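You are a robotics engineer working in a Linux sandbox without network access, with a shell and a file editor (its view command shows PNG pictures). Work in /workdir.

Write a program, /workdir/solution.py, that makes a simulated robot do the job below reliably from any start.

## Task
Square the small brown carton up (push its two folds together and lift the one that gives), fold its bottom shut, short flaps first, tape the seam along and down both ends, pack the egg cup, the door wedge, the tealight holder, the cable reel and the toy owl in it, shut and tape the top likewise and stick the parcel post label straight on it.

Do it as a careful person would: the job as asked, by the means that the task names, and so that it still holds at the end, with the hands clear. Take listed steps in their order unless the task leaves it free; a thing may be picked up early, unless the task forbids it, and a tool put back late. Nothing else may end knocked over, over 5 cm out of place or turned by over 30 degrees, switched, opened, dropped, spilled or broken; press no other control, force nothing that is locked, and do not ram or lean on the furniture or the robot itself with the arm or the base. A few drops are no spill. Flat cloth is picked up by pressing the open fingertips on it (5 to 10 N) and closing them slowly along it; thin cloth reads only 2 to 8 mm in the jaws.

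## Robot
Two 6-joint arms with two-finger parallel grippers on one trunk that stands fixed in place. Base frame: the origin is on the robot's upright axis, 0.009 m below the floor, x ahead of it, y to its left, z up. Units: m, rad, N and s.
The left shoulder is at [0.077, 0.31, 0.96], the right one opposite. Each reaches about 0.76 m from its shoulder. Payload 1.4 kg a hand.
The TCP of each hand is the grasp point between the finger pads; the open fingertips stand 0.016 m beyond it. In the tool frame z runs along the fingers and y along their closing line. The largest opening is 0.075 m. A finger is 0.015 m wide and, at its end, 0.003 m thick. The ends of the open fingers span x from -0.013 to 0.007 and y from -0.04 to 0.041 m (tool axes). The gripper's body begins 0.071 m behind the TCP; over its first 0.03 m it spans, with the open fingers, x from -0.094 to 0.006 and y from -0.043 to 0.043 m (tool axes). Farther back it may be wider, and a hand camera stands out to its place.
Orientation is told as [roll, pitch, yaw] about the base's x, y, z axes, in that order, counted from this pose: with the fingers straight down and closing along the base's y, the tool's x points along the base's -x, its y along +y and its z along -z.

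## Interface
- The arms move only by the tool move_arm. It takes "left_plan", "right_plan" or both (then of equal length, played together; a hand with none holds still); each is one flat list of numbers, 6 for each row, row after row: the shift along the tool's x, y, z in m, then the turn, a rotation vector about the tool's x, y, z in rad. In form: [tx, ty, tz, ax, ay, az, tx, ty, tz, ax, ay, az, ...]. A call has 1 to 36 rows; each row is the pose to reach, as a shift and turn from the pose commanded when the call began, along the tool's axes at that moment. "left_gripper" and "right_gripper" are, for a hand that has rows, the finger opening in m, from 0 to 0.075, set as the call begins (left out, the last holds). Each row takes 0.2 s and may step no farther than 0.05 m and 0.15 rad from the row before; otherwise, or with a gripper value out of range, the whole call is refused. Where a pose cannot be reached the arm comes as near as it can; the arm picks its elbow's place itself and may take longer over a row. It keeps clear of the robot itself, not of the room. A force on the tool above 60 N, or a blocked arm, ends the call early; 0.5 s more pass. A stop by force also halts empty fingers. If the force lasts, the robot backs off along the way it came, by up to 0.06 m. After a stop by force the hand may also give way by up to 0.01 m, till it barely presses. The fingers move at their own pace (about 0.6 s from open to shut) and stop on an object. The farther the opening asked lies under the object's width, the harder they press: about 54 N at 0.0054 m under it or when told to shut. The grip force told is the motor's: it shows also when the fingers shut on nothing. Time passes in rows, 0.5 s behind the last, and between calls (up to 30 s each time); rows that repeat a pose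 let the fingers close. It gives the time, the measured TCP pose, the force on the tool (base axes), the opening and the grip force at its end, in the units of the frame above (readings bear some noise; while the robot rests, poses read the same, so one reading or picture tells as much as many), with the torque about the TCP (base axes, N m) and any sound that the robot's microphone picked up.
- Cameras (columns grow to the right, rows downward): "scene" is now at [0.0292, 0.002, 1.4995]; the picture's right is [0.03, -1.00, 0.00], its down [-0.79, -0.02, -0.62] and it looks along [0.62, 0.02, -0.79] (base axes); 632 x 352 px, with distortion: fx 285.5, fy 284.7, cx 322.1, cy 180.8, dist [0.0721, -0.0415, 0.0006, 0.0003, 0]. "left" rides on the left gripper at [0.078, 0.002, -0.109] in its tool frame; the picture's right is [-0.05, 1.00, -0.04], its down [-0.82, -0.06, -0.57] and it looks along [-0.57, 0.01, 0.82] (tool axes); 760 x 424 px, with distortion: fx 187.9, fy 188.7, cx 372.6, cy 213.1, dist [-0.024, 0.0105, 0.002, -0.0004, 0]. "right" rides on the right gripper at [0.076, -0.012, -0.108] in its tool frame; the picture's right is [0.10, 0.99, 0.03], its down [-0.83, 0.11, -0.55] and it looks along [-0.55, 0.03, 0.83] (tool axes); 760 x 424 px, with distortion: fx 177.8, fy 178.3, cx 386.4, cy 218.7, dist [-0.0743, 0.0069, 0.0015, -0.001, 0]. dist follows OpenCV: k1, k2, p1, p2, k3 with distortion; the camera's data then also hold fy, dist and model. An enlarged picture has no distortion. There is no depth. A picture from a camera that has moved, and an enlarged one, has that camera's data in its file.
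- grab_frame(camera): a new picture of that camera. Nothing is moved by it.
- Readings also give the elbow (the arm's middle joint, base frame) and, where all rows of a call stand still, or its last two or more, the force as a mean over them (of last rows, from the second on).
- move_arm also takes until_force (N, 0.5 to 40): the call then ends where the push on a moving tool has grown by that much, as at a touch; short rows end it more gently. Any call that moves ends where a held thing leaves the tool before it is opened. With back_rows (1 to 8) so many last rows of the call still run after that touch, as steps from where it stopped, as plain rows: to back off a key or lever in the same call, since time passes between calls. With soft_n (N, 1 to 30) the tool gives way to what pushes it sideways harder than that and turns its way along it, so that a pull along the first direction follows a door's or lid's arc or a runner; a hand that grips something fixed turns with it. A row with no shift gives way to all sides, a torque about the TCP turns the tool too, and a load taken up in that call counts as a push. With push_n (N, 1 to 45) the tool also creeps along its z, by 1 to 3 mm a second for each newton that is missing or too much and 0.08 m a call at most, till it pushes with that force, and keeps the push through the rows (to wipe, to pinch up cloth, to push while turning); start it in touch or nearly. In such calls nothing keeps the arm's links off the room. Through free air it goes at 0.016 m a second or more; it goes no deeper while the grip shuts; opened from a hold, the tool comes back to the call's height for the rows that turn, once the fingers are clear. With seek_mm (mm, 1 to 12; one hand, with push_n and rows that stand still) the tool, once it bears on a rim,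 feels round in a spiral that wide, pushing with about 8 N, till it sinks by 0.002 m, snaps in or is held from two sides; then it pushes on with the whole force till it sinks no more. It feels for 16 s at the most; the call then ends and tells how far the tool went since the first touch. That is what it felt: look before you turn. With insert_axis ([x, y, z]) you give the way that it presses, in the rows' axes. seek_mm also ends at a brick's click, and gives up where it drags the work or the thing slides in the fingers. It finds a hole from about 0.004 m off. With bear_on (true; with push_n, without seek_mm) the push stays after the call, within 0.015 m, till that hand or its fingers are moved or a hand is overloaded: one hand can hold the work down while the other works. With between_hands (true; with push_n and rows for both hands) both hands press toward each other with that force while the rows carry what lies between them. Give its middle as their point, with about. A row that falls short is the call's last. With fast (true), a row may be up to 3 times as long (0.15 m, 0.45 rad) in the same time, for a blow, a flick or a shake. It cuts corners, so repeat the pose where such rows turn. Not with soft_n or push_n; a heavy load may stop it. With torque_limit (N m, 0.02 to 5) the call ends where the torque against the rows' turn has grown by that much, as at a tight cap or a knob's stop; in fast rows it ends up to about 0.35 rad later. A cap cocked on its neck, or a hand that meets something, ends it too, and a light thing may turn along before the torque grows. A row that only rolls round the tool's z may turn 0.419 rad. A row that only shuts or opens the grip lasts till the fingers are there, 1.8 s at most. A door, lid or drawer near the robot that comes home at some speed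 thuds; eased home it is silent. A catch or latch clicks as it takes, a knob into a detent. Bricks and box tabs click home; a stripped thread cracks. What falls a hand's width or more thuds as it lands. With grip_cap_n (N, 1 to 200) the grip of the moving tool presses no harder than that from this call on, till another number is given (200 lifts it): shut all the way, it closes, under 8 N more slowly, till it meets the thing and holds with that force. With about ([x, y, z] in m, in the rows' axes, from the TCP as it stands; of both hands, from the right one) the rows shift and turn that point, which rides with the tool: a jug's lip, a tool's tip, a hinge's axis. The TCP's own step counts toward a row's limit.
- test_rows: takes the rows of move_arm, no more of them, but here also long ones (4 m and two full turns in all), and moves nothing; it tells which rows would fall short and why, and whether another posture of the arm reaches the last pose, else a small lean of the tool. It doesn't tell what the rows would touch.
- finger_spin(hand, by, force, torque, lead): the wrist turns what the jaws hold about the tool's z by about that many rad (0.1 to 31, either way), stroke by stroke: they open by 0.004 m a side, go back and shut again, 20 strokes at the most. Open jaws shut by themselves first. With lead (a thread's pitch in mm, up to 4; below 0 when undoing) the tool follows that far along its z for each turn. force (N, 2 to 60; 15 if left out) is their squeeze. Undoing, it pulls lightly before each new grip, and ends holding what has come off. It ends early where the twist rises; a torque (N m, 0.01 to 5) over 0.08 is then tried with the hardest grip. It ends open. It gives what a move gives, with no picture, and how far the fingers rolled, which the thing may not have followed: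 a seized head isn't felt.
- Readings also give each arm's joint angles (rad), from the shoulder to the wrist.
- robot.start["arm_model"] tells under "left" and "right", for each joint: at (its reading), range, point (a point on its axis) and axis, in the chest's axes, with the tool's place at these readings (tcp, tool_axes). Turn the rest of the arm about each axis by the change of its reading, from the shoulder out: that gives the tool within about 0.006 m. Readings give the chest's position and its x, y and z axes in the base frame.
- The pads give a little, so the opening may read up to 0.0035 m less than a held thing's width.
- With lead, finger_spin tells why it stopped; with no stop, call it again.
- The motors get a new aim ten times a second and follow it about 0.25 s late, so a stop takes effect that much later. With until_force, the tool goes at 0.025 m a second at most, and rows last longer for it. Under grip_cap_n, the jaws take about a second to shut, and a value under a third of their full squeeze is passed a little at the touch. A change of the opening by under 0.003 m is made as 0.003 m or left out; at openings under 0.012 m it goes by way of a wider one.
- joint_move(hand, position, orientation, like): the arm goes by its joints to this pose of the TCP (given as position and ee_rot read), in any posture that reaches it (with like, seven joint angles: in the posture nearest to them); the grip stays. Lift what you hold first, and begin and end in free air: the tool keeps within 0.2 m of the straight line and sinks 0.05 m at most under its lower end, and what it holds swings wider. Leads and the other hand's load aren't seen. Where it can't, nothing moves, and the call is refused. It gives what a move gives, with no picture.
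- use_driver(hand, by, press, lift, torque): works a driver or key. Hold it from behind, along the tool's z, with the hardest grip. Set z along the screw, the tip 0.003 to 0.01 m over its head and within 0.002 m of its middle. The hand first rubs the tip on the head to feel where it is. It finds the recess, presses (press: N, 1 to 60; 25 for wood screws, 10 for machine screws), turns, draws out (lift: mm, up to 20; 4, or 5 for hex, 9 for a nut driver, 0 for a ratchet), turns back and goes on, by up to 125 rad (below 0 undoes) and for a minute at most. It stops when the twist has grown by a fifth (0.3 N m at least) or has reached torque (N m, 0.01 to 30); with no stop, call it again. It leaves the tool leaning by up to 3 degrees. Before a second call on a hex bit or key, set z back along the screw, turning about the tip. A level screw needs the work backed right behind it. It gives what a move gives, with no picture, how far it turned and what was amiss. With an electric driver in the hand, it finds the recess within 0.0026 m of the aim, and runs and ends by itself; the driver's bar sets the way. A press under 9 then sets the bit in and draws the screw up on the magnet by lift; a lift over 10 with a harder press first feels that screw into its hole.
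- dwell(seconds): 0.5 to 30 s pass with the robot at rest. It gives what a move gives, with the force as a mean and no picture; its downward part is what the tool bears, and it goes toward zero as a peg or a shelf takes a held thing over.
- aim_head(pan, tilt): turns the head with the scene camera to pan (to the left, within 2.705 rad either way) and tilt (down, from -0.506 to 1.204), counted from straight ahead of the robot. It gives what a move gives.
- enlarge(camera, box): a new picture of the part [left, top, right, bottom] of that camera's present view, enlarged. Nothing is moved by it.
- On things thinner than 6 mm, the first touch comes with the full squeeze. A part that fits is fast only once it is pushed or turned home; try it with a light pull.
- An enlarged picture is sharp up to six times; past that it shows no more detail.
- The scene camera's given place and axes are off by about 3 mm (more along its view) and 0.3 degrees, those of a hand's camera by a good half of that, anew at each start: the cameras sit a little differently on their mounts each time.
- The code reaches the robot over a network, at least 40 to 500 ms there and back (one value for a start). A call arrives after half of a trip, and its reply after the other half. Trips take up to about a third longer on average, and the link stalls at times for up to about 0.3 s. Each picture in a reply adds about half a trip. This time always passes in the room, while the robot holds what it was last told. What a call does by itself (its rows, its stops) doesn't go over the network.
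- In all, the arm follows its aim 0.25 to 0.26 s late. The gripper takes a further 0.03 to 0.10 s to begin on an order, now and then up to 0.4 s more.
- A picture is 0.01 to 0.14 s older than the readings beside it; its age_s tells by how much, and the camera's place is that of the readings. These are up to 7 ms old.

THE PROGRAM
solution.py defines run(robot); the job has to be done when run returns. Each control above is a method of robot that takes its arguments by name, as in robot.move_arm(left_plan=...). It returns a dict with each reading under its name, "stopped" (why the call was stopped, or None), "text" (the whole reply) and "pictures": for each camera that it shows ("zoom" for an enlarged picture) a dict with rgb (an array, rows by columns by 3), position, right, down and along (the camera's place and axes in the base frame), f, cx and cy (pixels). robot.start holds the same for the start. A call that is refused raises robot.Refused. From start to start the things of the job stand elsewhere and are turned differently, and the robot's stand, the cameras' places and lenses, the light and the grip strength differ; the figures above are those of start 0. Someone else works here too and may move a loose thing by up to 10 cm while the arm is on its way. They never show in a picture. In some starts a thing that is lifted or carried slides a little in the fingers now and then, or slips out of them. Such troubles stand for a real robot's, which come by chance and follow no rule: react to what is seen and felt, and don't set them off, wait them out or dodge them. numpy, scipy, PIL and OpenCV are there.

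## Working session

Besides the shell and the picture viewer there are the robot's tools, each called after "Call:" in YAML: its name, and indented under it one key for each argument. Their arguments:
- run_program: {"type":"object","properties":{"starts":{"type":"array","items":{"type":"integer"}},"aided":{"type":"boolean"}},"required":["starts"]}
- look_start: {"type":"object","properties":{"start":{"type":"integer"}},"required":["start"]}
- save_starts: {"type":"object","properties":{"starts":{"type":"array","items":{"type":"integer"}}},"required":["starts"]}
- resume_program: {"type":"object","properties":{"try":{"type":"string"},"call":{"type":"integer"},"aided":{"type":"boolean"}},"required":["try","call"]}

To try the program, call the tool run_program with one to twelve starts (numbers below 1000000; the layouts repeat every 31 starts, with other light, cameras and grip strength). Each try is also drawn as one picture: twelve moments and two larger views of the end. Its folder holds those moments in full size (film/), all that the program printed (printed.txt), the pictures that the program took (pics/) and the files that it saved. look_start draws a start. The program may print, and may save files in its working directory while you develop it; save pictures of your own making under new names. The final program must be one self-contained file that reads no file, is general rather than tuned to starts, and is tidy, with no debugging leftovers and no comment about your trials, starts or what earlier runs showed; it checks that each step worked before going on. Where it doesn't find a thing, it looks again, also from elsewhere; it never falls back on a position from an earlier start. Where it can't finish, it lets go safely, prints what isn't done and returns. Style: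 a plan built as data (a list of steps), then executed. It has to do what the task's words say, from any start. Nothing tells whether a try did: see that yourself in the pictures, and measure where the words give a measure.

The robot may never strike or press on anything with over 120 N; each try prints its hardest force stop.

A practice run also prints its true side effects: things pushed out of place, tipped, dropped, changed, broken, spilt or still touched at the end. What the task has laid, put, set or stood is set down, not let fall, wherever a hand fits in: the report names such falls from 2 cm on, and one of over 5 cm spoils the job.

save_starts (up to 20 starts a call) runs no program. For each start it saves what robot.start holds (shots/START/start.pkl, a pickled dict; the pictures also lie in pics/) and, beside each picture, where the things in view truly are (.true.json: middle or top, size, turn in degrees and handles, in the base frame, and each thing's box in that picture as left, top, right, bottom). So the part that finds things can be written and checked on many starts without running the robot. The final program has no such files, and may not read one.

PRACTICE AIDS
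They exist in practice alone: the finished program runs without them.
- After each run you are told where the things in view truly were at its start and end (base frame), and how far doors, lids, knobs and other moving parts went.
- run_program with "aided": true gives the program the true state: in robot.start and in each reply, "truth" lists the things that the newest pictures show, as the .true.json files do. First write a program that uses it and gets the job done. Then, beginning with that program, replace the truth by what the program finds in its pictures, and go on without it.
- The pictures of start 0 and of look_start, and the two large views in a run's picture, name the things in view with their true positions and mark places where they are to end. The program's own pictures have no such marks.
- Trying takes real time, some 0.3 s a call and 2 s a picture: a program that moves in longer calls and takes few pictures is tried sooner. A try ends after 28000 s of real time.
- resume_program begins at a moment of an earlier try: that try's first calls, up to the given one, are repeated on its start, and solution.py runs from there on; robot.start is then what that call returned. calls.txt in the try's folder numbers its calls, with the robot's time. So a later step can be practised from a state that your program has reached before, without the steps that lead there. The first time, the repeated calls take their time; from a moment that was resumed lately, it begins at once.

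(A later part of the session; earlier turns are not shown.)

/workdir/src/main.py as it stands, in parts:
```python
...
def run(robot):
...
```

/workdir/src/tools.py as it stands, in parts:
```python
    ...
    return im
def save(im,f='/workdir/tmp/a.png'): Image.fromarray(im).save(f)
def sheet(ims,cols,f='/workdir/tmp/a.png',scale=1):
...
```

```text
truly, at the start (base frame, m): small brown carton middle [0.467, -0.301, 0.741], turned -69.0 degrees; egg cup middle [0.52, -0.054, 0.763], turned 133.0 degrees; small brown carton inside top [0.425, -0.317, 0.818], turned -69.0 degrees; door wedge middle [0.648, 0.027, 0.759], turned -66.0 degrees; tealight holder middle [0.596, -0.035, 0.76], turned 25.0 degrees; cable reel middle [0.563, 0.032, 0.757], turned 98.0 degrees; toy owl middle [0.499, 0.046, 0.763], turned 29.0 degrees; parcel post label middle [0.716, -0.222, 0.815], turned -65.0 degrees; small brown carton left bottom flap middle [0.375, -0.298, 0.748], turned to 0.0 degrees (shut 90.0, open 0.0); small brown carton front bottom flap middle [0.384, -0.333, 0.741], turned to 0.0 degrees (shut 90.0, open 0.0); small brown carton left wall middle [0.455, -0.269, 0.748], turned to 2.0 degrees (shut 90.0, open 0.0); small brown carton back bottom flap middle [0.436, -0.473, 0.75], turned to 0.0 degrees (shut 90.0, open 0.0); small brown carton left top flap middle [0.534, -0.239, 0.748], turned to 0.0 degrees (shut 90.0, open 0.0); small brown carton front top flap middle [0.55, -0.27, 0.741], turned to 0.0 degrees (shut 90.0, open 0.0); small brown carton back wall middle [0.519, -0.442, 0.75], turned to 178.0 degrees (shut 90.0, open 0.0); small brown carton back top flap middle [0.603, -0.411, 0.75], turned to 0.0 degrees (shut 90.0, open 0.0)
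truly, at the end (base frame, m): small brown carton middle [0.487, -0.239, 0.792], turned -88.0 degrees; small brown carton inside top [0.41, -0.242, 0.747], turned -88.0 degrees; toy owl middle [0.377, -0.268, 0.765], turned 16.0 degrees; parcel post label middle [0.377, -0.246, 0.845], turned 6.0 degrees; small brown carton right top flap middle [0.412, -0.318, 0.839], turned to 90.0 degrees (shut 90.0, open 0.0); small brown carton right wall middle [0.415, -0.356, 0.792], turned to 88.3 degrees (shut 90.0, open 0.0); small brown carton back wall middle [0.333, -0.25, 0.792], turned to 91.7 degrees (shut 90.0, open 0.0); small brown carton back top flap middle [0.372, -0.248, 0.842], turned to 90.3 degrees (shut 90.0, open 0.0); small brown carton back bottom flap middle [0.372, -0.248, 0.741], turned to 90.0 degrees (shut 90.0, open 0.0)
truly, parts that move: small brown carton left bottom flap turns from 90 (shut) to 0 (open) degrees: 0 at the start, -0.9 to 146.5 on the way, 89.7 at the end; small brown carton front bottom flap turns from 90 (shut) to 0 (open) degrees: 0 at the start, -0.3 to 90.5 on the way, 90 at the end; small brown carton left wall turns from 90 (shut) to 0 (open) degrees: 2 at the start, 2 to 135 on the way, 88.3 at the end; small brown carton back bottom flap turns from 90 (shut) to 0 (open) degrees: 0 at the start, -21.3 to 90.6 on the way, 90 at the end; small brown carton left top flap turns from 90 (shut) to 0 (open) degrees: 0 at the start, -1.5 to 146.2 on the way, 90 at the end; small brown carton front top flap turns from 90 (shut) to 0 (open) degrees: 0 at the start, -1.3 to 90.3 on the way, 90.2 at the end; small brown carton back wall turns from 90 (shut) to 0 (open) degrees: 178 at the start, 45 to 178 on the way, 91.7 at the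 end; small brown carton back top flap turns from 90 (shut) to 0 (open) degrees: 0 at the start, -14.9 to 90.4 on the way, 90.3 at the end
tape the bottom seam from one end: the move was stopped: stopped in row 8 (right hand): the held thing left the tool; the commanded pose is now the measured one
tape the bottom seam from one end: the move was stopped: stopped in row 5 (right hand): the held thing left the tool; the commanded pose is now the measured one
tape the bottom seam from one end: the tape gun is not in the hand
tape the bottom seam from one end: the tape gun is not in the hand
The parcel is packed, taped and labelled.

start 1007: the program ran to its end; ended at 2507 s after 851 calls; force stops 0; side effects: none; picture: runs/071_start1007/film.png
truly, at the start (base frame, m): small brown carton middle [0.389, -0.275, 0.742], turned -73.0 degrees; egg cup middle [0.556, 0.099, 0.765], turned -60.0 degrees; small brown carton inside top [0.347, -0.288, 0.819], turned -73.0 degrees; door wedge middle [0.403, 0.051, 0.76], turned -92.0 degrees; tealight holder middle [0.496, 0.106, 0.759], turned 110.0 degrees; cable reel middle [0.474, 0.04, 0.757], turned 30.0 degrees; toy owl middle [0.565, 0.021, 0.763], turned 128.0 degrees; parcel post label middle [0.657, -0.181, 0.815], turned -59.0 degrees; small brown carton left bottom flap middle [0.298, -0.266, 0.749], turned to 0.0 degrees (shut 90.0, open 0.0); small brown carton left wall middle [0.379, -0.241, 0.749], turned to 2.0 degrees (shut 90.0, open 0.0); small brown carton front bottom flap middle [0.304, -0.301, 0.742], turned to 0.0 degrees (shut 90.0, open 0.0); small brown carton left top flap middle [0.461, -0.217, 0.749], turned to 0.0 degrees (shut 90.0, open 0.0); small brown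 carton front top flap middle [0.474, -0.25, 0.742], turned to 0.0 degrees (shut 90.0, open 0.0); small brown carton back bottom flap middle [0.347, -0.444, 0.751], turned to 0.0 degrees (shut 90.0, open 0.0); small brown carton back wall middle [0.432, -0.419, 0.751], turned to 178.0 degrees (shut 90.0, open 0.0); small brown carton back top flap middle [0.517, -0.393, 0.751], turned to 0.0 degrees (shut 90.0, open 0.0)
truly, at the end (base frame, m): small brown carton middle [0.46, -0.187, 0.793], turned -86.0 degrees; small brown carton inside top [0.383, -0.192, 0.748], turned -86.0 degrees; toy owl middle [0.348, -0.227, 0.765], turned -72.0 degrees; parcel post label middle [0.353, -0.195, 0.846], turned 5.0 degrees; small brown carton right top flap middle [0.388, -0.267, 0.839], turned to 90.0 degrees (shut 90.0, open 0.0); small brown carton right wall middle [0.392, -0.305, 0.793], turned to 89.0 degrees (shut 90.0, open 0.0); small brown carton back wall middle [0.307, -0.201, 0.793], turned to 91.0 degrees (shut 90.0, open 0.0); small brown carton back top flap middle [0.345, -0.198, 0.843], turned to 90.3 degrees (shut 90.0, open 0.0)
truly, parts that move: small brown carton left bottom flap turns from 90 (shut) to 0 (open) degrees: 0 at the start, -0.6 to 155.8 on the way, 89.7 at the end; small brown carton left wall turns from 90 (shut) to 0 (open) degrees: 2 at the start, 2 to 135 on the way, 89 at the end; small brown carton front bottom flap turns from 90 (shut) to 0 (open) degrees: 0 at the start, -1 to 90.5 on the way, 90 at the end; small brown carton left top flap turns from 90 (shut) to 0 (open) degrees: 0 at the start, -1.1 to 139.9 on the way, 90 at the end; small brown carton front top flap turns from 90 (shut) to 0 (open) degrees: 0 at the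 start, 0 to 90.3 on the way, 90 at the end; small brown carton back bottom flap turns from 90 (shut) to 0 (open) degrees: 0 at the start, -15.7 to 90.4 on the way, 90 at the end; small brown carton back wall turns from 90 (shut) to 0 (open) degrees: 178 at the start, 45 to 178 on the way, 91 at the end; small brown carton back top flap turns from 90 (shut) to 0 (open) degrees: 0 at the start, -10.6 to 90.4 on the way, 90.3 at the end
tape the bottom seam from the other end: the move was stopped: stopped in row 16 (right hand): the held thing left the tool; the commanded pose is now the measured one
tape the bottom seam from the other end: the tape gun is not in the hand
pack the toy owl: the toy owl has been moved
The parcel is packed, taped and labelled.

start 1008: the program ran to its end; ended at 2611 s after 894 calls; force stops 0; side effects: none; picture: runs/071_start1008/film.png
truly, at the start (base frame, m): small brown carton middle [0.506, -0.226, 0.746], turned -79.0 degrees; egg cup middle [0.499, 0.053, 0.768], turned -144.0 degrees; small brown carton inside top [0.462, -0.234, 0.823], turned -79.0 degrees; door wedge middle [0.644, 0.119, 0.765], turned -103.0 degrees; tealight holder middle [0.566, 0.048, 0.764], turned -59.0 degrees; cable reel middle [0.587, 0.128, 0.762], turned 107.0 degrees; toy owl middle [0.51, 0.131, 0.767], turned 95.0 degrees; parcel post label middle [0.722, -0.084, 0.819], turned -74.0 degrees; small brown carton left bottom flap middle [0.416, -0.207, 0.752], turned to 0.0 degrees (shut 90.0, open 0.0); small brown carton front bottom flap middle [0.419, -0.243, 0.746], turned to 0.0 degrees (shut 90.0, open 0.0); small brown carton left wall middle [0.5, -0.192, 0.752], turned to 2.0 degrees (shut 90.0, open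 0.0); small brown carton back bottom flap middle [0.447, -0.39, 0.755], turned to 0.0 degrees (shut 90.0, open 0.0); small brown carton back wall middle [0.534, -0.374, 0.755], turned to 178.0 degrees (shut 90.0, open 0.0); small brown carton left top flap middle [0.583, -0.176, 0.752], turned to 0.0 degrees (shut 90.0, open 0.0); small brown carton front top flap middle [0.594, -0.21, 0.746], turned to 0.0 degrees (shut 90.0, open 0.0); small brown carton back top flap middle [0.621, -0.357, 0.755], turned to 0.0 degrees (shut 90.0, open 0.0)
truly, at the end (base frame, m): small brown carton middle [0.526, -0.179, 0.797], turned -84.0 degrees; small brown carton inside top [0.45, -0.187, 0.752], turned -84.0 degrees; toy owl middle [0.42, -0.23, 0.77], turned 132.0 degrees; parcel post label middle [0.421, -0.186, 0.85], turned 7.0 degrees
truly, parts that move: small brown carton left bottom flap turns from 90 (shut) to 0 (open) degrees: 0 at the start, -2.2 to 158.1 on the way, 89.7 at the end; small brown carton front bottom flap turns from 90 (shut) to 0 (open) degrees: 0 at the start, 0 to 90.4 on the way, 90 at the end; small brown carton left wall turns from 90 (shut) to 0 (open) degrees: 2 at the start, 2 to 135 on the way, 91.3 at the end; small brown carton back bottom flap turns from 90 (shut) to 0 (open) degrees: 0 at the start, -17.1 to 90.5 on the way, 90 at the end; small brown carton back wall turns from 90 (shut) to 0 (open) degrees: 178 at the start, 45 to 178 on the way, 88.7 at the end; small brown carton left top flap turns from 90 (shut) to 0 (open) degrees: 0 at the start, -1.3 to 142.9 on the way, 90 at the end; small brown carton front top flap turns from 90 (shut) to 0 (open) degrees: 0 at the start, -1.1 to 90.3 on the way, 90.2 at the end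; small brown carton back top flap turns from 90 (shut) to 0 (open) degrees: 0 at the start, -20.9 to 90.4 on the way, 90.3 at the end
pack the cable reel: the cable reel is not in the hand
tape the top seam from the other end: the tape has not stuck to the end
The parcel is packed, taped and labelled.

start 1009: the program ran to its end; ended at 2490 s after 809 calls; force stops 0; side effects: none; picture: runs/071_start1009/film.png
truly, at the start (base frame, m): egg cup middle [0.355, 0.149, 0.767], turned 144.0 degrees; small brown carton inside top [0.449, -0.091, 0.821], turned -124.0 degrees; door wedge middle [0.465, 0.239, 0.761], turned -4.0 degrees; tealight holder middle [0.445, 0.155, 0.763], turned 46.0 degrees; cable reel middle [0.384, 0.203, 0.758], turned 140.0 degrees; toy owl middle [0.398, 0.109, 0.767], turned 93.0 degrees; parcel post label middle [0.686, 0.024, 0.817], turned -115.0 degrees; small brown carton back bottom flap middle [0.328, -0.19, 0.753], turned to 0.0 degrees (shut 90.0, open 0.0); order tray middle [0.418, 0.184, 0.75], turned 150.0 degrees; small brown carton front bottom flap middle [0.413, -0.066, 0.744], turned to 0.0 degrees (shut 90.0, open 0.0); small brown carton right bottom flap middle [0.312, -0.221, 0.746], turned to -0.0 degrees (shut 90.0, open 0.0); small brown carton left bottom flap middle [0.436, -0.039, 0.75], turned to 0.0 degrees (shut 90.0, open 0.0); small brown carton back wall middle [0.402, -0.24, 0.753], turned to 178.0 degrees (shut 90.0, open 0.0); small brown carton left wall middle [0.506, -0.087, 0.75], turned to 2.0 degrees (shut 90.0, open 0.0); small brown carton back top flap middle [0.475, -0.29, 0.753], turned to 0.0 degrees (shut 90.0, open 0.0); small brown carton front top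 flap middle [0.56, -0.166, 0.744], turned to 0.0 degrees (shut 90.0, open 0.0)
truly, at the end (base frame, m): small brown carton middle [0.479, -0.187, 0.794], turned -88.0 degrees; parcel post label middle [0.369, -0.194, 0.847], turned -178.0 degrees; small brown carton right wall middle [0.406, -0.302, 0.794], turned to 89.8 degrees (shut 90.0, open 0.0); small brown carton right top flap middle [0.405, -0.264, 0.841], turned to 90.0 degrees (shut 90.0, open 0.0); small brown carton back wall middle [0.325, -0.194, 0.794], turned to 90.2 degrees (shut 90.0, open 0.0); small brown carton back top flap middle [0.363, -0.192, 0.845], turned to 90.3 degrees (shut 90.0, open 0.0)
truly, parts that move: small brown carton back bottom flap turns from 90 (shut) to 0 (open) degrees: 0 at the start, -17.2 to 90.8 on the way, 90 at the end; small brown carton front bottom flap turns from 90 (shut) to 0 (open) degrees: 0 at the start, -1.5 to 90.7 on the way, 90 at the end; small brown carton right bottom flap turns from 90 (shut) to 0 (open) degrees: -0 at the start, -0.5 to 151.4 on the way, 89.7 at the end; small brown carton left bottom flap turns from 90 (shut) to 0 (open) degrees: 0 at the start, 0 to 158 on the way, 89.7 at the end; small brown carton back wall turns from 90 (shut) to 0 (open) degrees: 178 at the start, 45 to 178 on the way, 90.2 at the end; small brown carton left wall turns from 90 (shut) to 0 (open) degrees: 2 at the start, 2 to 135 on the way, 89.8 at the end; small brown carton back top flap turns from 90 (shut) to 0 (open) degrees: 0 at the start, -21.7 to 90.4 on the way, 90.3 at the end; small brown carton front top flap turns from 90 (shut) to 0 (open) degrees: 0 at the start, -1.1 to 90.3 on the way, 90.2 at the end
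The parcel is packed, taped and labelled.

start 1010: the program ran to its end; ended at 2253 s after 761 calls; force stops 0; side effects: none; picture: runs/071_start1010/film.png
truly, at the start (base frame, m): small brown carton middle [0.388, -0.151, 0.743], turned -63.0 degrees; egg cup middle [0.429, 0.246, 0.766], turned 152.0 degrees; small brown carton inside top [0.348, -0.171, 0.82], turned -63.0 degrees; door wedge middle [0.377, 0.082, 0.761], turned 142.0 degrees; tealight holder middle [0.422, 0.178, 0.761], turned 115.0 degrees; cable reel middle [0.34, 0.152, 0.758], turned 126.0 degrees; toy owl middle [0.344, 0.244, 0.767], turned -53.0 degrees; parcel post label middle [0.637, -0.014, 0.817], turned -100.0 degrees; small brown carton left bottom flap middle [0.296, -0.158, 0.75], turned to 0.0 degrees (shut 90.0, open 0.0); small brown carton left wall middle [0.372, -0.12, 0.75], turned to 2.0 degrees (shut 90.0, open 0.0); order tray middle [0.378, 0.16, 0.749], turned -1.0 degrees; small brown carton front bottom flap middle [0.309, -0.191, 0.743], turned to 0.0 degrees (shut 90.0, open 0.0); small brown carton left top flap middle [0.448, -0.082, 0.75], turned to 0.0 degrees (shut 90.0, open 0.0); small brown carton front top flap middle [0.467, -0.111, 0.743], turned to 0.0 degrees (shut 90.0, open 0.0); small brown carton back bottom flap middle [0.376, -0.325, 0.752], turned to 0.0 degrees (shut 90.0, open 0.0); small brown carton back wall middle [0.455, -0.285, 0.752], turned to 178.0 degrees (shut 90.0, open 0.0)
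truly, at the end (base frame, m): small brown carton middle [0.432, -0.186, 0.794], turned -86.0 degrees; parcel post label middle [0.324, -0.197, 0.847], turned -176.0 degrees; small brown carton right wall middle [0.362, -0.303, 0.794], turned to 89.5 degrees (shut 90.0, open 0.0); small brown carton right top flap middle [0.36, -0.265, 0.841], turned to 90.0 degrees (shut 90.0, open 0.0); small brown carton back top flap middle [0.317, -0.195, 0.844], turned to 90.3 degrees (shut 90.0, open 0.0); small brown carton back wall middle [0.279, -0.197, 0.794], turned to 90.5 degrees (shut 90.0, open 0.0)
truly, parts that move: small brown carton left bottom flap turns from 90 (shut) to 0 (open) degrees: 0 at the start, -0.5 to 157.4 on the way, 89.7 at the end; small brown carton left wall turns from 90 (shut) to 0 (open) degrees: 2 at the start, 2 to 135 on the way, 89.5 at the end; small brown carton front bottom flap turns from 90 (shut) to 0 (open) degrees: 0 at the start, -1.3 to 90.4 on the way, 90 at the end; small brown carton left top flap turns from 90 (shut) to 0 (open) degrees: 0 at the start, -1.7 to 143.6 on the way, 90 at the end; small brown carton front top flap turns from 90 (shut) to 0 (open) degrees: 0 at the start, -0.8 to 90.3 on the way, 90.2 at the end; small brown carton back bottom flap turns from 90 (shut) to 0 (open) degrees: 0 at the start, -16.7 to 90.5 on the way, 90 at the end; small brown carton back wall turns from 90 (shut) to 0 (open) degrees: 178 at the start, 45 to 178 on the way, 90.5 at the end; small brown carton back top flap turns from 90 (shut) to 0 (open) degrees: 0 at the start, -13.6 to 90.4 on the way, 90.3 at the end
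The parcel is packed, taped and labelled.

start 1011: the program ran to its end; ended at 2774 s after 892 calls; force stops 0; side effects: none; picture: runs/071_start1011/film.png
truly, at the start (base frame, m): small brown carton middle [0.545, -0.185, 0.736], turned -103.0 degrees; egg cup middle [0.646, 0.053, 0.76], turned -55.0 degrees; small brown carton inside top [0.501, -0.175, 0.813], turned -103.0 degrees; door wedge middle [0.555, 0.172, 0.755], turned 19.0 degrees; tealight holder middle [0.563, 0.109, 0.753], turned 134.0 degrees; cable reel middle [0.629, 0.117, 0.751], turned -73.0 degrees; toy owl middle [0.587, 0.05, 0.757], turned 126.0 degrees; parcel post label middle [0.756, -0.122, 0.81], turned -89.0 degrees; small brown carton front bottom flap middle [0.458, -0.164, 0.736], turned to 0.0 degrees (shut 90.0, open 0.0); small brown carton left bottom flap middle [0.47, -0.131, 0.743], turned to 0.0 degrees (shut 90.0, open 0.0); small brown carton back bottom flap middle [0.424, -0.31, 0.746], turned to 0.0 degrees (shut 90.0, open 0.0); small brown carton right bottom flap middle [0.42, -0.345, 0.739], turned to -0.0 degrees (shut 90.0, open 0.0); small brown carton left wall middle [0.553, -0.151, 0.743], turned to 2.0 degrees (shut 90.0, open 0.0); small brown carton back wall middle [0.51, -0.331, 0.746], turned to 178.0 degrees (shut 90.0, open 0.0); small brown carton left top flap middle [0.636, -0.17, 0.743], turned to 0.0 degrees (shut 90.0, open 0.0); small brown carton back top flap middle [0.597, -0.351, 0.746], turned to 0.0 degrees (shut 90.0, open 0.0)
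truly, at the end (base frame, m): small brown carton middle [0.558, -0.205, 0.787], turned -91.0 degrees; small brown carton inside top [0.482, -0.203, 0.743], turned -91.0 degrees; toy owl middle [0.445, -0.231, 0.759], turned 58.0 degrees; parcel post label middle [0.457, -0.204, 0.84], turned -1.0 degrees
truly, parts that move: small brown carton front bottom flap turns from 90 (shut) to 0 (open) degrees: 0 at the start, -1.1 to 90.4 on the way, 90 at the end; small brown carton left bottom flap turns from 90 (shut) to 0 (open) degrees: 0 at the start, -0.8 to 145.2 on the way, 89.7 at the end; small brown carton back bottom flap turns from 90 (shut) to 0 (open) degrees: 0 at the start, -17.6 to 90.4 on the way, 90 at the end; small brown carton right bottom flap turns from 90 (shut) to 0 (open) degrees: -0 at the start, -0.2 to 151.8 on the way, 89.7 at the end; small brown carton left wall turns from 90 (shut) to 0 (open) degrees: 2 at the start, 2 to 135 on the way, 87.6 at the end; small brown carton back wall turns from 90 (shut) to 0 (open) degrees: 178 at the start, 45 to 178 on the way, 92.4 at the end; small brown carton left top flap turns from 90 (shut) to 0 (open) degrees: 0 at the start, -0.8 to 144.6 on the way, 90 at the end; small brown carton back top flap turns from 90 (shut) to 0 (open) degrees: 0 at the start, -22.7 to 90.3 on the way, 90.3 at the end
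tape the bottom seam from the other end: the tape has not stuck to the end
The parcel is packed, taped and labelled.
```

```bash
cd /workdir; cat src/pack.py; ls runs/071_start1003; ls runs/071_start1003/pics | wc -l; sed -n 395,400p runs/071_start1003/calls.txt | cut -c1-200
```

```text
from tape import *  # LOCAL

# ---------------------------------------------------------------- packing

# Where each thing goes on the carton's floor; the tilt along the carton at which the hand fits in with it there;
# how high over its foot the fingertips can still hold it; the lean across the carton that keeps the wrist off the far flap.
SLOTS = {'egg cup': (0.005, -0.008, 0, 0.014, 5), 'door wedge': (0.053, 0.034, 30, 0.013, 9),
         'tealight holder': (-0.056, -0.031, 32, 0.008, -3), 'cable reel': (0.058, -0.031, 32, 0.012, -3),
         'toy owl': (-0.04, 0.038, 22, 0.011, 10)}


def gripping(item, yaw, tilt, roll=0, height=0.009, along=0.0):
    """The hand on a thing from above, tilted toward its camera's side, which faces this yaw in the thing's axes."""
    side = item.pose.R @ heading(yaw * DEG)
    R = rot(side, roll * DEG) @ axes(leaning(-side, tilt * DEG), side)
    height = max(height - 0.015 * abs(R[2, 1]), 0.001 + abs(R[2, 1]) * (item.half[1] + 0.004))
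    return Pose(item.pose.at(along, 0, height - 0.016 * R[2, 2] - item.half[2]), R)


def grip_yaws(bench, name, item):
    """The sides that a thing can be taken from, each with how little room the fingertips have there."""
    yaws, others = {}, [box for other, box in bench.items.items() if other != name]
    long = item.half[0] > 1.5 * item.half[1]
    for yaw in (-20, 0, 20, 160, 180, 200) if long else range(0, 360, 15):
        tips = item.pose.at(np.outer((-1, 1), (item.half[1] + 0.014) * heading((yaw + 90) * DEG)))
        gaps = [np.maximum(box.distance(tips), norm((tips - box.pose.p)[:, :2]) - box.half[0]).min() for box in others]
        gaps.append(abs((bench.tray.half - np.abs(bench.tray.pose.local(tips)))[:, :2].min()) if bench.tray.distance(item.pose.p) > 0.03
                    else max(0, (bench.tray.half - np.abs(bench.tray.pose.local(tips)))[:, :2].min()))
        yaws[yaw] = min(shortfall(min(gaps), 0.012), 2) + (0.3 if long and yaw % 180 else 0)
    return yaws, others


def grip_for_packing(bench, name, item):
    """The right hand's best side for a thing, at the tilt that it is packed with, and its cost."""
    tilt, (yaws, others) = SLOTS[name][2], grip_yaws(bench, name, item)
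    return choose(bench.rig, 'right', {(yaw, tilt): cost for yaw, cost in yaws.items()},
                  lambda *o: [gripping(item, *o), gripping(item, *o).moved(0.07 * UP)], 0.075, [others] * 2, ('table', 'tray', 'arm', *ITEMS))


def take_item(bench, hand, name, *grip):
    take_up(bench, hand, name, lambda hand=None: bench.find_item(name, hand), lambda item: gripping(item, *grip),
            2 * bench.items[name].half[1], 14)


def pass_over(bench, name):
    """The hand that reaches a thing better sets it down where the right one can take it for packing."""
    rig, item = bench.rig, bench.items[name]
    yaws, others = grip_yaws(bench, name, item)
    spot = bench.free_spot(bench.packing_spot + (0.01, 0.22), 0.07, 0.06, [name])
    hold = SLOTS[name][3], item.half[1] - item.half[0]

    def set_down(turn):
        return Box(level_pose(*spot, bench.level + item.half[2], turn * DEG), item.half)

    def best(hand, options, pose):
        return choose(rig, hand, options, lambda *o: [pose(*o), pose(*o).moved(0.07 * UP)], 0.075,
                      [others + rig.obstacles['table'] + [bench.tray]] * 2, ('table', 'tray', 'arm', *ITEMS))

    grips = {(yaw, tilt, roll, *hold): abs(tilt - 15) / 100 + abs(roll) / 30 + yaws[yaw]
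             for yaw in yaws for tilt in range(-20, 56, 6) for roll in range(-40, 41, 10)}
    picks = {hand: best(hand, grips, lambda *o: gripping(item, *o)) for hand in HANDS}
    hand = 'right' if picks['right'][1] < picks['left'][1] - 0.4 else 'left'
    grip = picks[hand][0]
    (turn,), _ = best(hand, {(turn - grip[0],): grip_for_packing(bench, name, set_down(turn))[1] for turn in range(45, 256, 15)},
                      lambda turn: gripping(set_down(turn), *grip))
    log('pass over', hand, grip[:3], np.round([picks[h][1] for h in HANDS], 2))  # DEV
    take_item(bench, hand, name, *grip)
    lay_down(bench, hand, gripping(set_down(turn), *grip))
    rig.park()


def way_in(bench, pose):
    """Poses that lead down to this one in the carton, keeping the hand off its flaps as far as there is room."""
    rig, carton = bench.rig, bench.carton
    middles, radii = rig.balls('right', rig.arm['right'].inverse([pose])[0][0])
    local, inner = carton.pose.local(middles), vec(Carton.LENGTH, Carton.WIDTH) / 2
    way = []
    for lift, margins in ((0.2, (.03, .03)), (0.16, (.03, .03)), (0.125, (.02, .03)), (0.09, (.02, .02)), (0.06, (.02, .01))):
        low = local[:, 2] - radii + min(lift, 0.16) < Carton.HEIGHT / 2 + Carton.FLAP + 0.02
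        least = margins - inner - (local[low, :2] - radii[low, None]).min(0)
        most = inner - margins - (local[low, :2] + radii[low, None]).max(0)
        shift = np.where(least < most, np.clip(0, least, most), (least + most) / 2)
        way.append(pose.moved(carton.pose.R @ np.r_[shift, lift]))
    return way + [pose.moved(0.045 * UP), pose.moved(-0.003 * UP)]


def put_in(bench, name):
    rig, carton, half = bench.rig, bench.carton, bench.items[name].half
    x, y, tilt, _, lean = SLOTS[name]
    slot = Box(Pose(np.r_[carton.pose.at(x, y, 0)[:2], bench.level + 0.008 + half[2]], carton.lid().R), half)
    way = way_in(bench, gripping(slot, 180 * (x > 0), tilt).turned(carton.pose.R[:, 0], lean * DEG))
    rig.travel('right', way[0])
    bench.confirm_carton()
    bench.confirm_load('right')
    gone = way[:1]
    try:
        for pose in way[1:]:
            rig.move({'right': pose}, step=0.012, rest=1)
            state(bench, np.round((rig.pose('right').p - pose.p) * 1000))  # DEV
            require(rig.pose('right').p[2] < pose.p[2] + 0.018, 'the hand has caught on the carton')
            gone.append(pose)
        rig.grip('right', min(0.075, rig.width('right') + 0.012))
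        bench.let_go('right', way[-1])
    finally:
        rig.move({'right': gone[::-1]}, step=0.015)


def is_packed(bench, name):
    """Whether the right hand's camera sees the thing in the carton."""
    carton = bench.carton
    floor = carton.pose.at([(x, y, -0.02) for x in (-0.07, 0, 0.07) for y in (-0.04, 0.04)])
    view = bench.hand_view('right', floor, UP, carton.panels())
    bench.rig.park()
    colour = DEEP_YELLOW if ITEMS[name][0] is YELLOW else ITEMS[name][0]
    found = patches(view, opened(coloured(view, bench.level, colour), 3), floor[0, 2], 0.0003, 0.008)
    log('packed?', name, [(np.round(carton.pose.local(p.pose.p)[:2], 3), round(p.area, 4)) for p in found], true_item(bench, name))  # DEV
    return any(np.all(np.abs(carton.pose.local(patch.pose.p)[:2]) < (0.115, 0.08)) for patch in found)


def pack(bench, name):
    if not bench.attempt or see_item(bench.overview(), bench.level, name, bench.floor) or not is_packed(bench, name):
        set_carton(bench, bench.packing_spot, ACROSS, 0.035)
        bench.rig.park()
        grip, cost = grip_for_packing(bench, name, bench.find_item(name))
        if cost > 0.6:
            pass_over(bench, name)
            grip, cost = grip_for_packing(bench, name, bench.find_item(name))
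        bench.find_carton()
        take_item(bench, 'right', name, *grip)
        put_in(bench, name)
        require(is_packed(bench, name), 'the %s is not to be seen in the carton' % name)
    del bench.items[name]
    bench.rig.obstacles.pop(name, None)
    bench.find_carton()
calls.txt
film
film.png
pics
printed.txt
solution.py
374
395 1257.9 s move_arm
396 1260.2 s move_arm
397 1261.4 s move_arm
398 1263.0 s move_arm
399 1264.9 s move_arm
400 1271.9 s move_arm
```

View /workdir/runs/071_start1003/film.png

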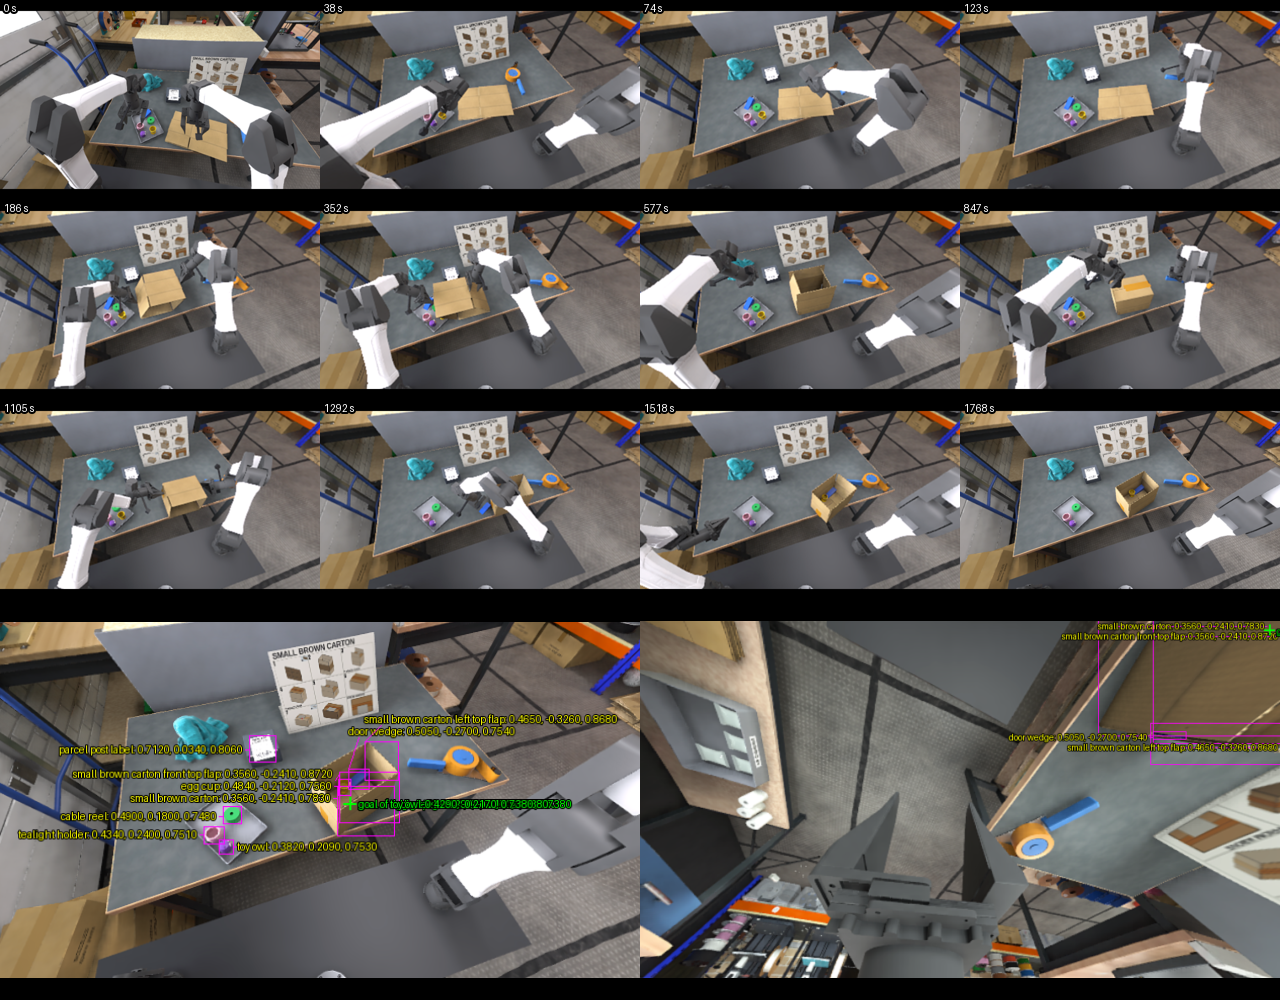

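```bash
cd /workdir && ls runs/071_start1003/pics | grep png | tr '\n' ' ' | sed 's/.png//g' | cut -c1500-; cat > tmp/u.py <<'E'
"""u.py cols width run pic-numbers... (unaided runs' pics) -> tmp/a.png"""
import sys,glob
from PIL import Image,ImageDraw
c,w=int(sys.argv[1]),int(sys.argv[2]); ims=[]
for a in sys.argv[3:]:
    if 's' in a: run=a.replace('s','_start'); continue
    lo,hi=(a.split('-')*2)[:2]
    for n in range(int(lo),int(hi)+1):
        for f in sorted(glob.glob('/workdir/runs/%s/pics/%03d_*.png'%(run,n))):
            im=Image.open(f).convert('RGB').resize((w,w*9//16)); ImageDraw.Draw(im).text((3,3),run[9:]+' '+f.split('/')[-1][:-4],fill=(255,255,0)); ims.append(im)
S=Image.new('RGB',(c*w,-(-len(ims)//c)*(w*9//16)))
for i,im in enumerate(ims): S.paste(im,(i%c*w,i//c*(w*9//16)))
S.save('/workdir/tmp/a.png')
E
grep -n "def see_item" -B12 -A42 src/find.py
```

```text
m 620_left 624_right 628_zoom 629_zoom 630_zoom 631_zoom 632_zoom 633_zoom 634_zoom 636_right 637_zoom 639_zoom 640_zoom 644_left 648_right 651_zoom 652_zoom 656_zoom 660_zoom 664_zoom 665_zoom 667_right 668_zoom 
193-def turned_part(*rings):
194-    return np.vstack([ring(*r) for r in rings])
195-
196-
197-# Each thing's colour and the points of its hull, from the middle of its foot.
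198-ITEMS = {'egg cup': (YELLOW, turned_part((.02, 0), (.023, .042))),
199-         'door wedge': (BLUE, vec(*[(x, y, z) for x, z in ((-.04, 0), (-.04, .032), (.04, 0), (.04, .003)) for y in (-.017, .017)])),
200-         'tealight holder': (PINK, turned_part((.024, 0), (.0275, .012), (.0225, .031))),
201-         'cable reel': (GREEN, turned_part((.026, 0), (.026, .026))),
202-         'toy owl': (PURPLE, turned_part((.014, .003), (.02, .014), (.02, .024), (.016, .034), (.008, .041)))}
203-
204-
205:def see_item(view, level, name, floor, like=None):
206-    """A box round the thing; floor(eye, point) gives the height that it would stand at, or None where it cannot be.
207-
208-    A wedge's outline can fit both ways round; then it is taken to point like the given box."""
209-    colour, hull = ITEMS[name]
210-    half, fits = np.ptp(hull, axis=0) / 2, []
211-    long = int(half[0] > 1.5 * half[1])
212-    masks = [bridged(opened(coloured(view, level, colour + vec(0, 0, more)), 3), 12 * millimetre(view, level)) for more in (0, 0.12)]
213-    for patch in (patch for mask in masks for patch in patches(view, mask, level + half[2], 0.0004, 0.008)):
214-        foot = floor(view.pose.p, patch.pose.p)
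215-        for turn in () if foot is None else (0, math.pi)[:1 + long]:
216-            def pose(x):
217-                return level_pose(*patch.pose.p[:2] + x[:2], foot, long * (bearing(patch.pose.R[:, 0]) + turn + x[2]))
218-
219-            x, misfit = fit_hulls(view, [patch], lambda x: [pose(x).at(hull * (1 + x[3]))], vec(.03, .03, 1, .03))
220-            misfit += 0.003 * bool(long and like and like.pose.angle_to(pose(x)) > 150 * DEG)
221-            fits.append((misfit + 0.02 * abs(x[3]), Box(pose(x) * Pose(half * UP), half * (1 + x[3]))))
222-    misfit, box = min(fits, key=lambda fit: fit[0], default=(1, None))
223-    log('item', name, box and box.pose.p, '%.4f' % misfit)  # DEV
224-    return box if misfit < 0.009 else None
225-
226-
227-# The gun's axes: the origin in its handle, x toward its roller and z along its roll's axle.
228-AXLE = vec(0.127, 0.0265, 0)
229-HUB = AXLE + ring(0.0357, 0.028)
230-GUN_BALLS = np.array([[x, 0, 0, .021] for x in (-.045, -.015, .015, .05)] +
231-                     [[.129 + .028 * math.cos(a), .0265 + .028 * math.sin(a), 0, .033] for a in np.arange(6) * math.pi / 3] +
232-                     [[.19, -.015, -.005, .026], [.225, -.025, .012, .02], [.225, -.025, -.012, .02]])
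233-GUN_HEIGHT, GUN_WEIGHT = 0.029, 5.2
234-
235-# Its parts: each one's layer along z, its colour (1 steel, 2 blue, 3 tape) and the points of its hull.
236-GUN_PARTS = [(-2, 1, np.c_[vec((.055, -.02), (.055, .036), (.16, .036), (.24, -.035), (.16, -.027)), np.full(5, -0.027)]),
237-             (-1, 2, AXLE + ring(0.0357, -0.025)), (1, 2, HUB), (0, 3, AXLE + turned_part((.053, -.024), (.053, .026))),
238-             (0, 2, Box(Pose([0.005, 0, 0.002]), (0.063, 0.0105, 0.0155)).corners()),
239-             *[(0, 3, vec(*[(x, y, z) for x, y in ribbon for z in (-0.024, 0.024)]))
240-               for ribbon in (((0.247, -0.028), (0.226, -0.006)), ((0.226, -0.042), (0.171, 0.056)))]]
241-
242-# What a pixel of each colour (none, steel, blue, tape) gains where it is seen hidden, plain, blue, card brown or tape brown.
243-GUN_GAINS = vec((0, 0, 0, 0, 0), (0, 0, -.5, 0, -.5), (0, -1.5, 1.5, -1.5, -1.5), (0, -1, -1, .5, 1))
244-
245-# How it can lie: on its side plate, with that on top, or on either edge.
246-GUN_SIDES = [Pose(height * UP, rot(LEFT, -rise * DEG) @ rot(AHEAD, roll * DEG))
247-             for height, rise, roll in ((GUN_HEIGHT, 0, 0), (0.02, 4, 180), (0.017, 6.5, 90), (0.031, 22, -90))]
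```

```bash
cd /workdir && ls runs/071_start1003/pics | grep png | sed 's/.png//g' | awk -F_ '$1>=425 && $1<=560' | tr '\n' ' '; python3 tmp/u.py 5 380 071s1003 440-530
```

```text
433_right 435_zoom 436_zoom 437_zoom 439_left 451_zoom 452_zoom 453_zoom 455_right 465_zoom 466_zoom 467_zoom 468_zoom 470_left 482_zoom 483_zoom 484_zoom 486_right 494_zoom 504_zoom 505_zoom 506_zoom 507_zoom 509_right 513_zoom 514_zoom 517_zoom 521_zoom 524_zoom 525_zoom 527_right 539_zoom 540_zoom 544_zoom 548_zoom 552_zoom 553_zoom 556_right 557_zoom 560_zoom 
```

View /workdir/tmp/a.png

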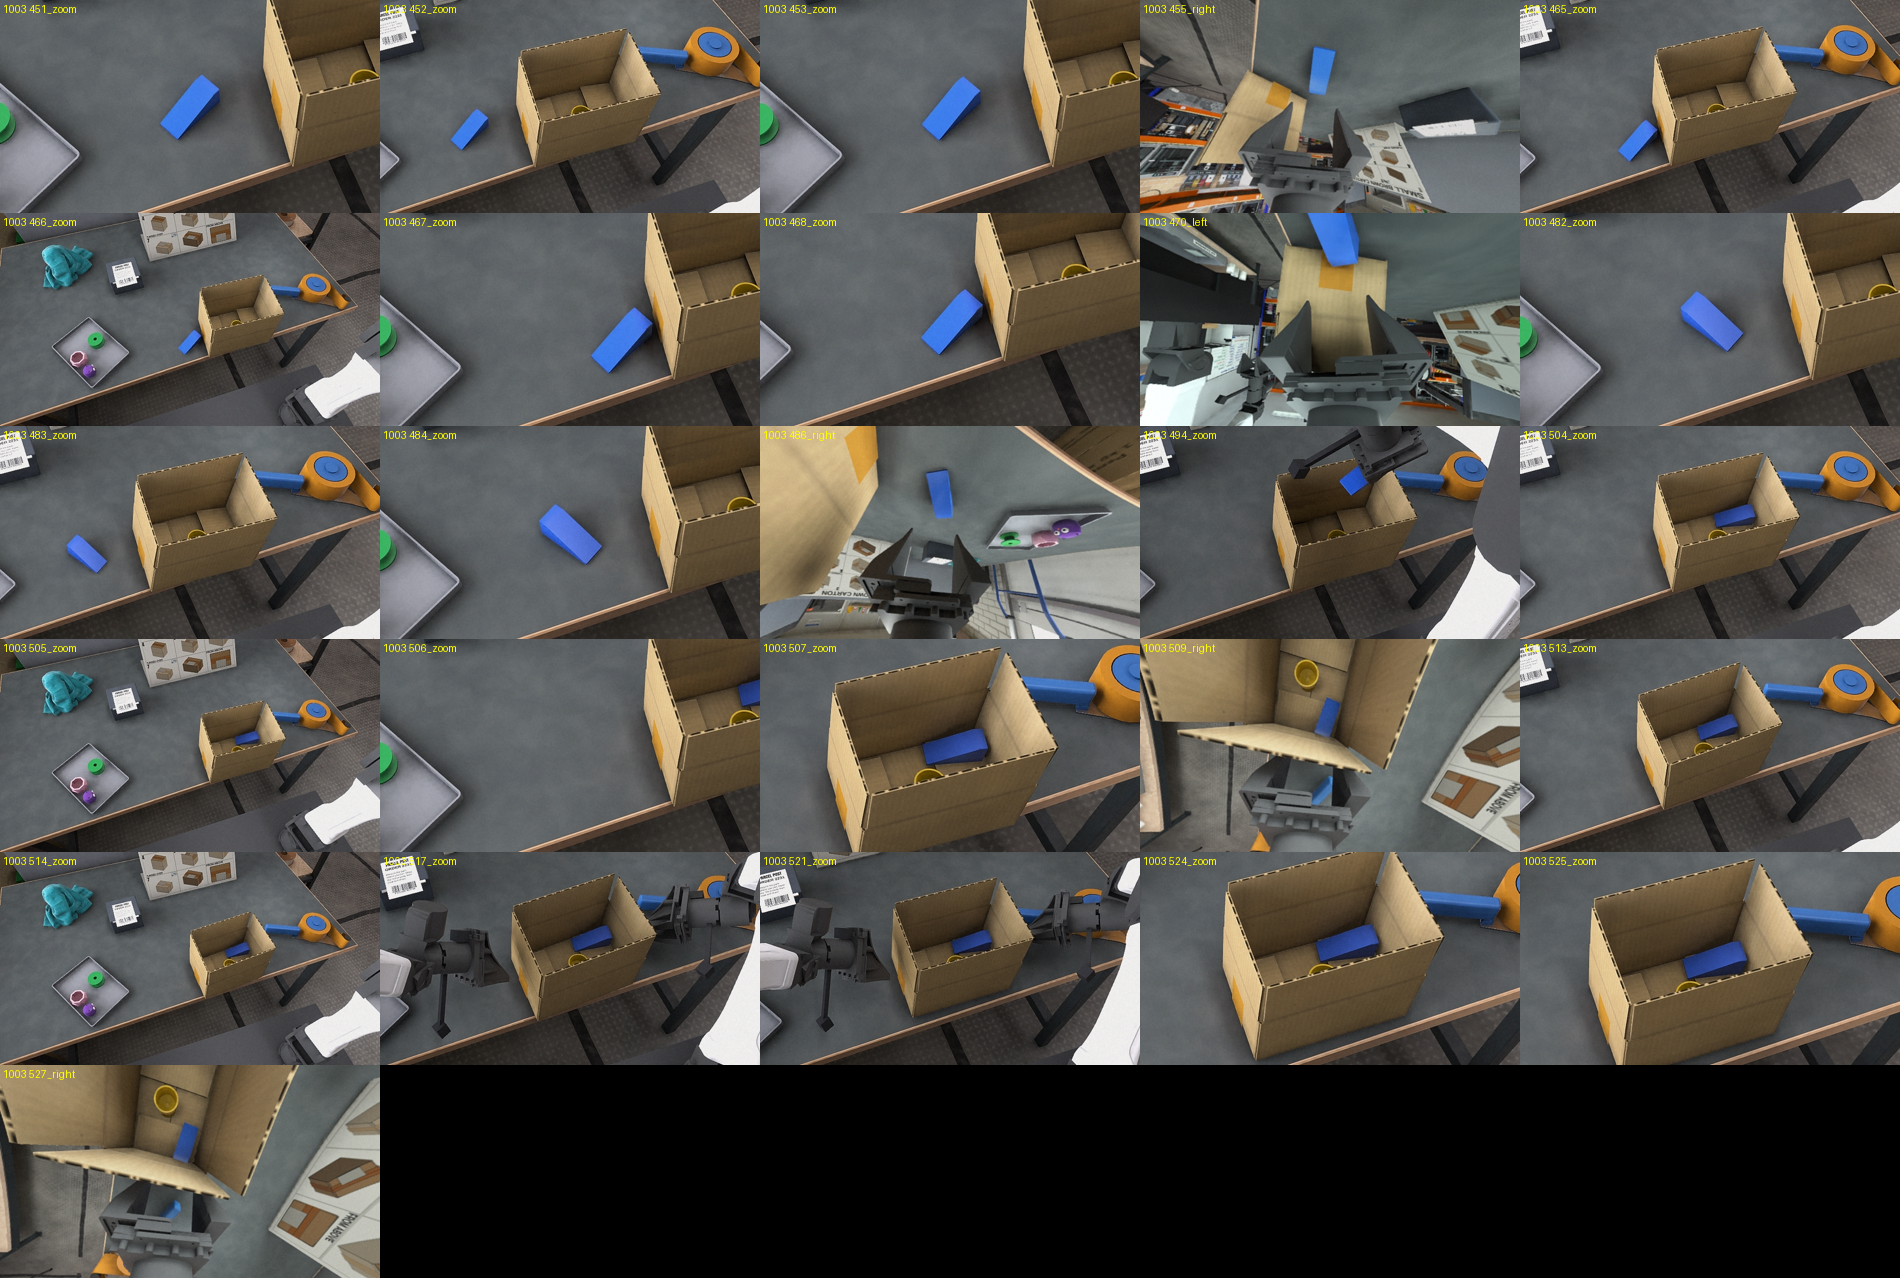

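```bash
cd /workdir && ls runs/071_start1001/pics | grep png | sed 's/.png//g' | awk -F_ '$1>=470 && $1<=680' | tr '\n' ' ' | sed 's/_zoom//g'; python3 tmp/u.py 6 320 071s1001 505-625
```

```text
473 483_right 485 486 487 490_right 500 501 502 503 505_right 514 515 516 517 518 520_right 528 532 533 534 535 536 538_right 545 548 549 550 551 553_right 565 566 567 570_right 577 587_right 589 590 591 592 594_right 601 612_right 614 615 616 617 619_right 626 636_right 638 639 640 642_left 656 657 658 660_right 668 678_right 680 
```

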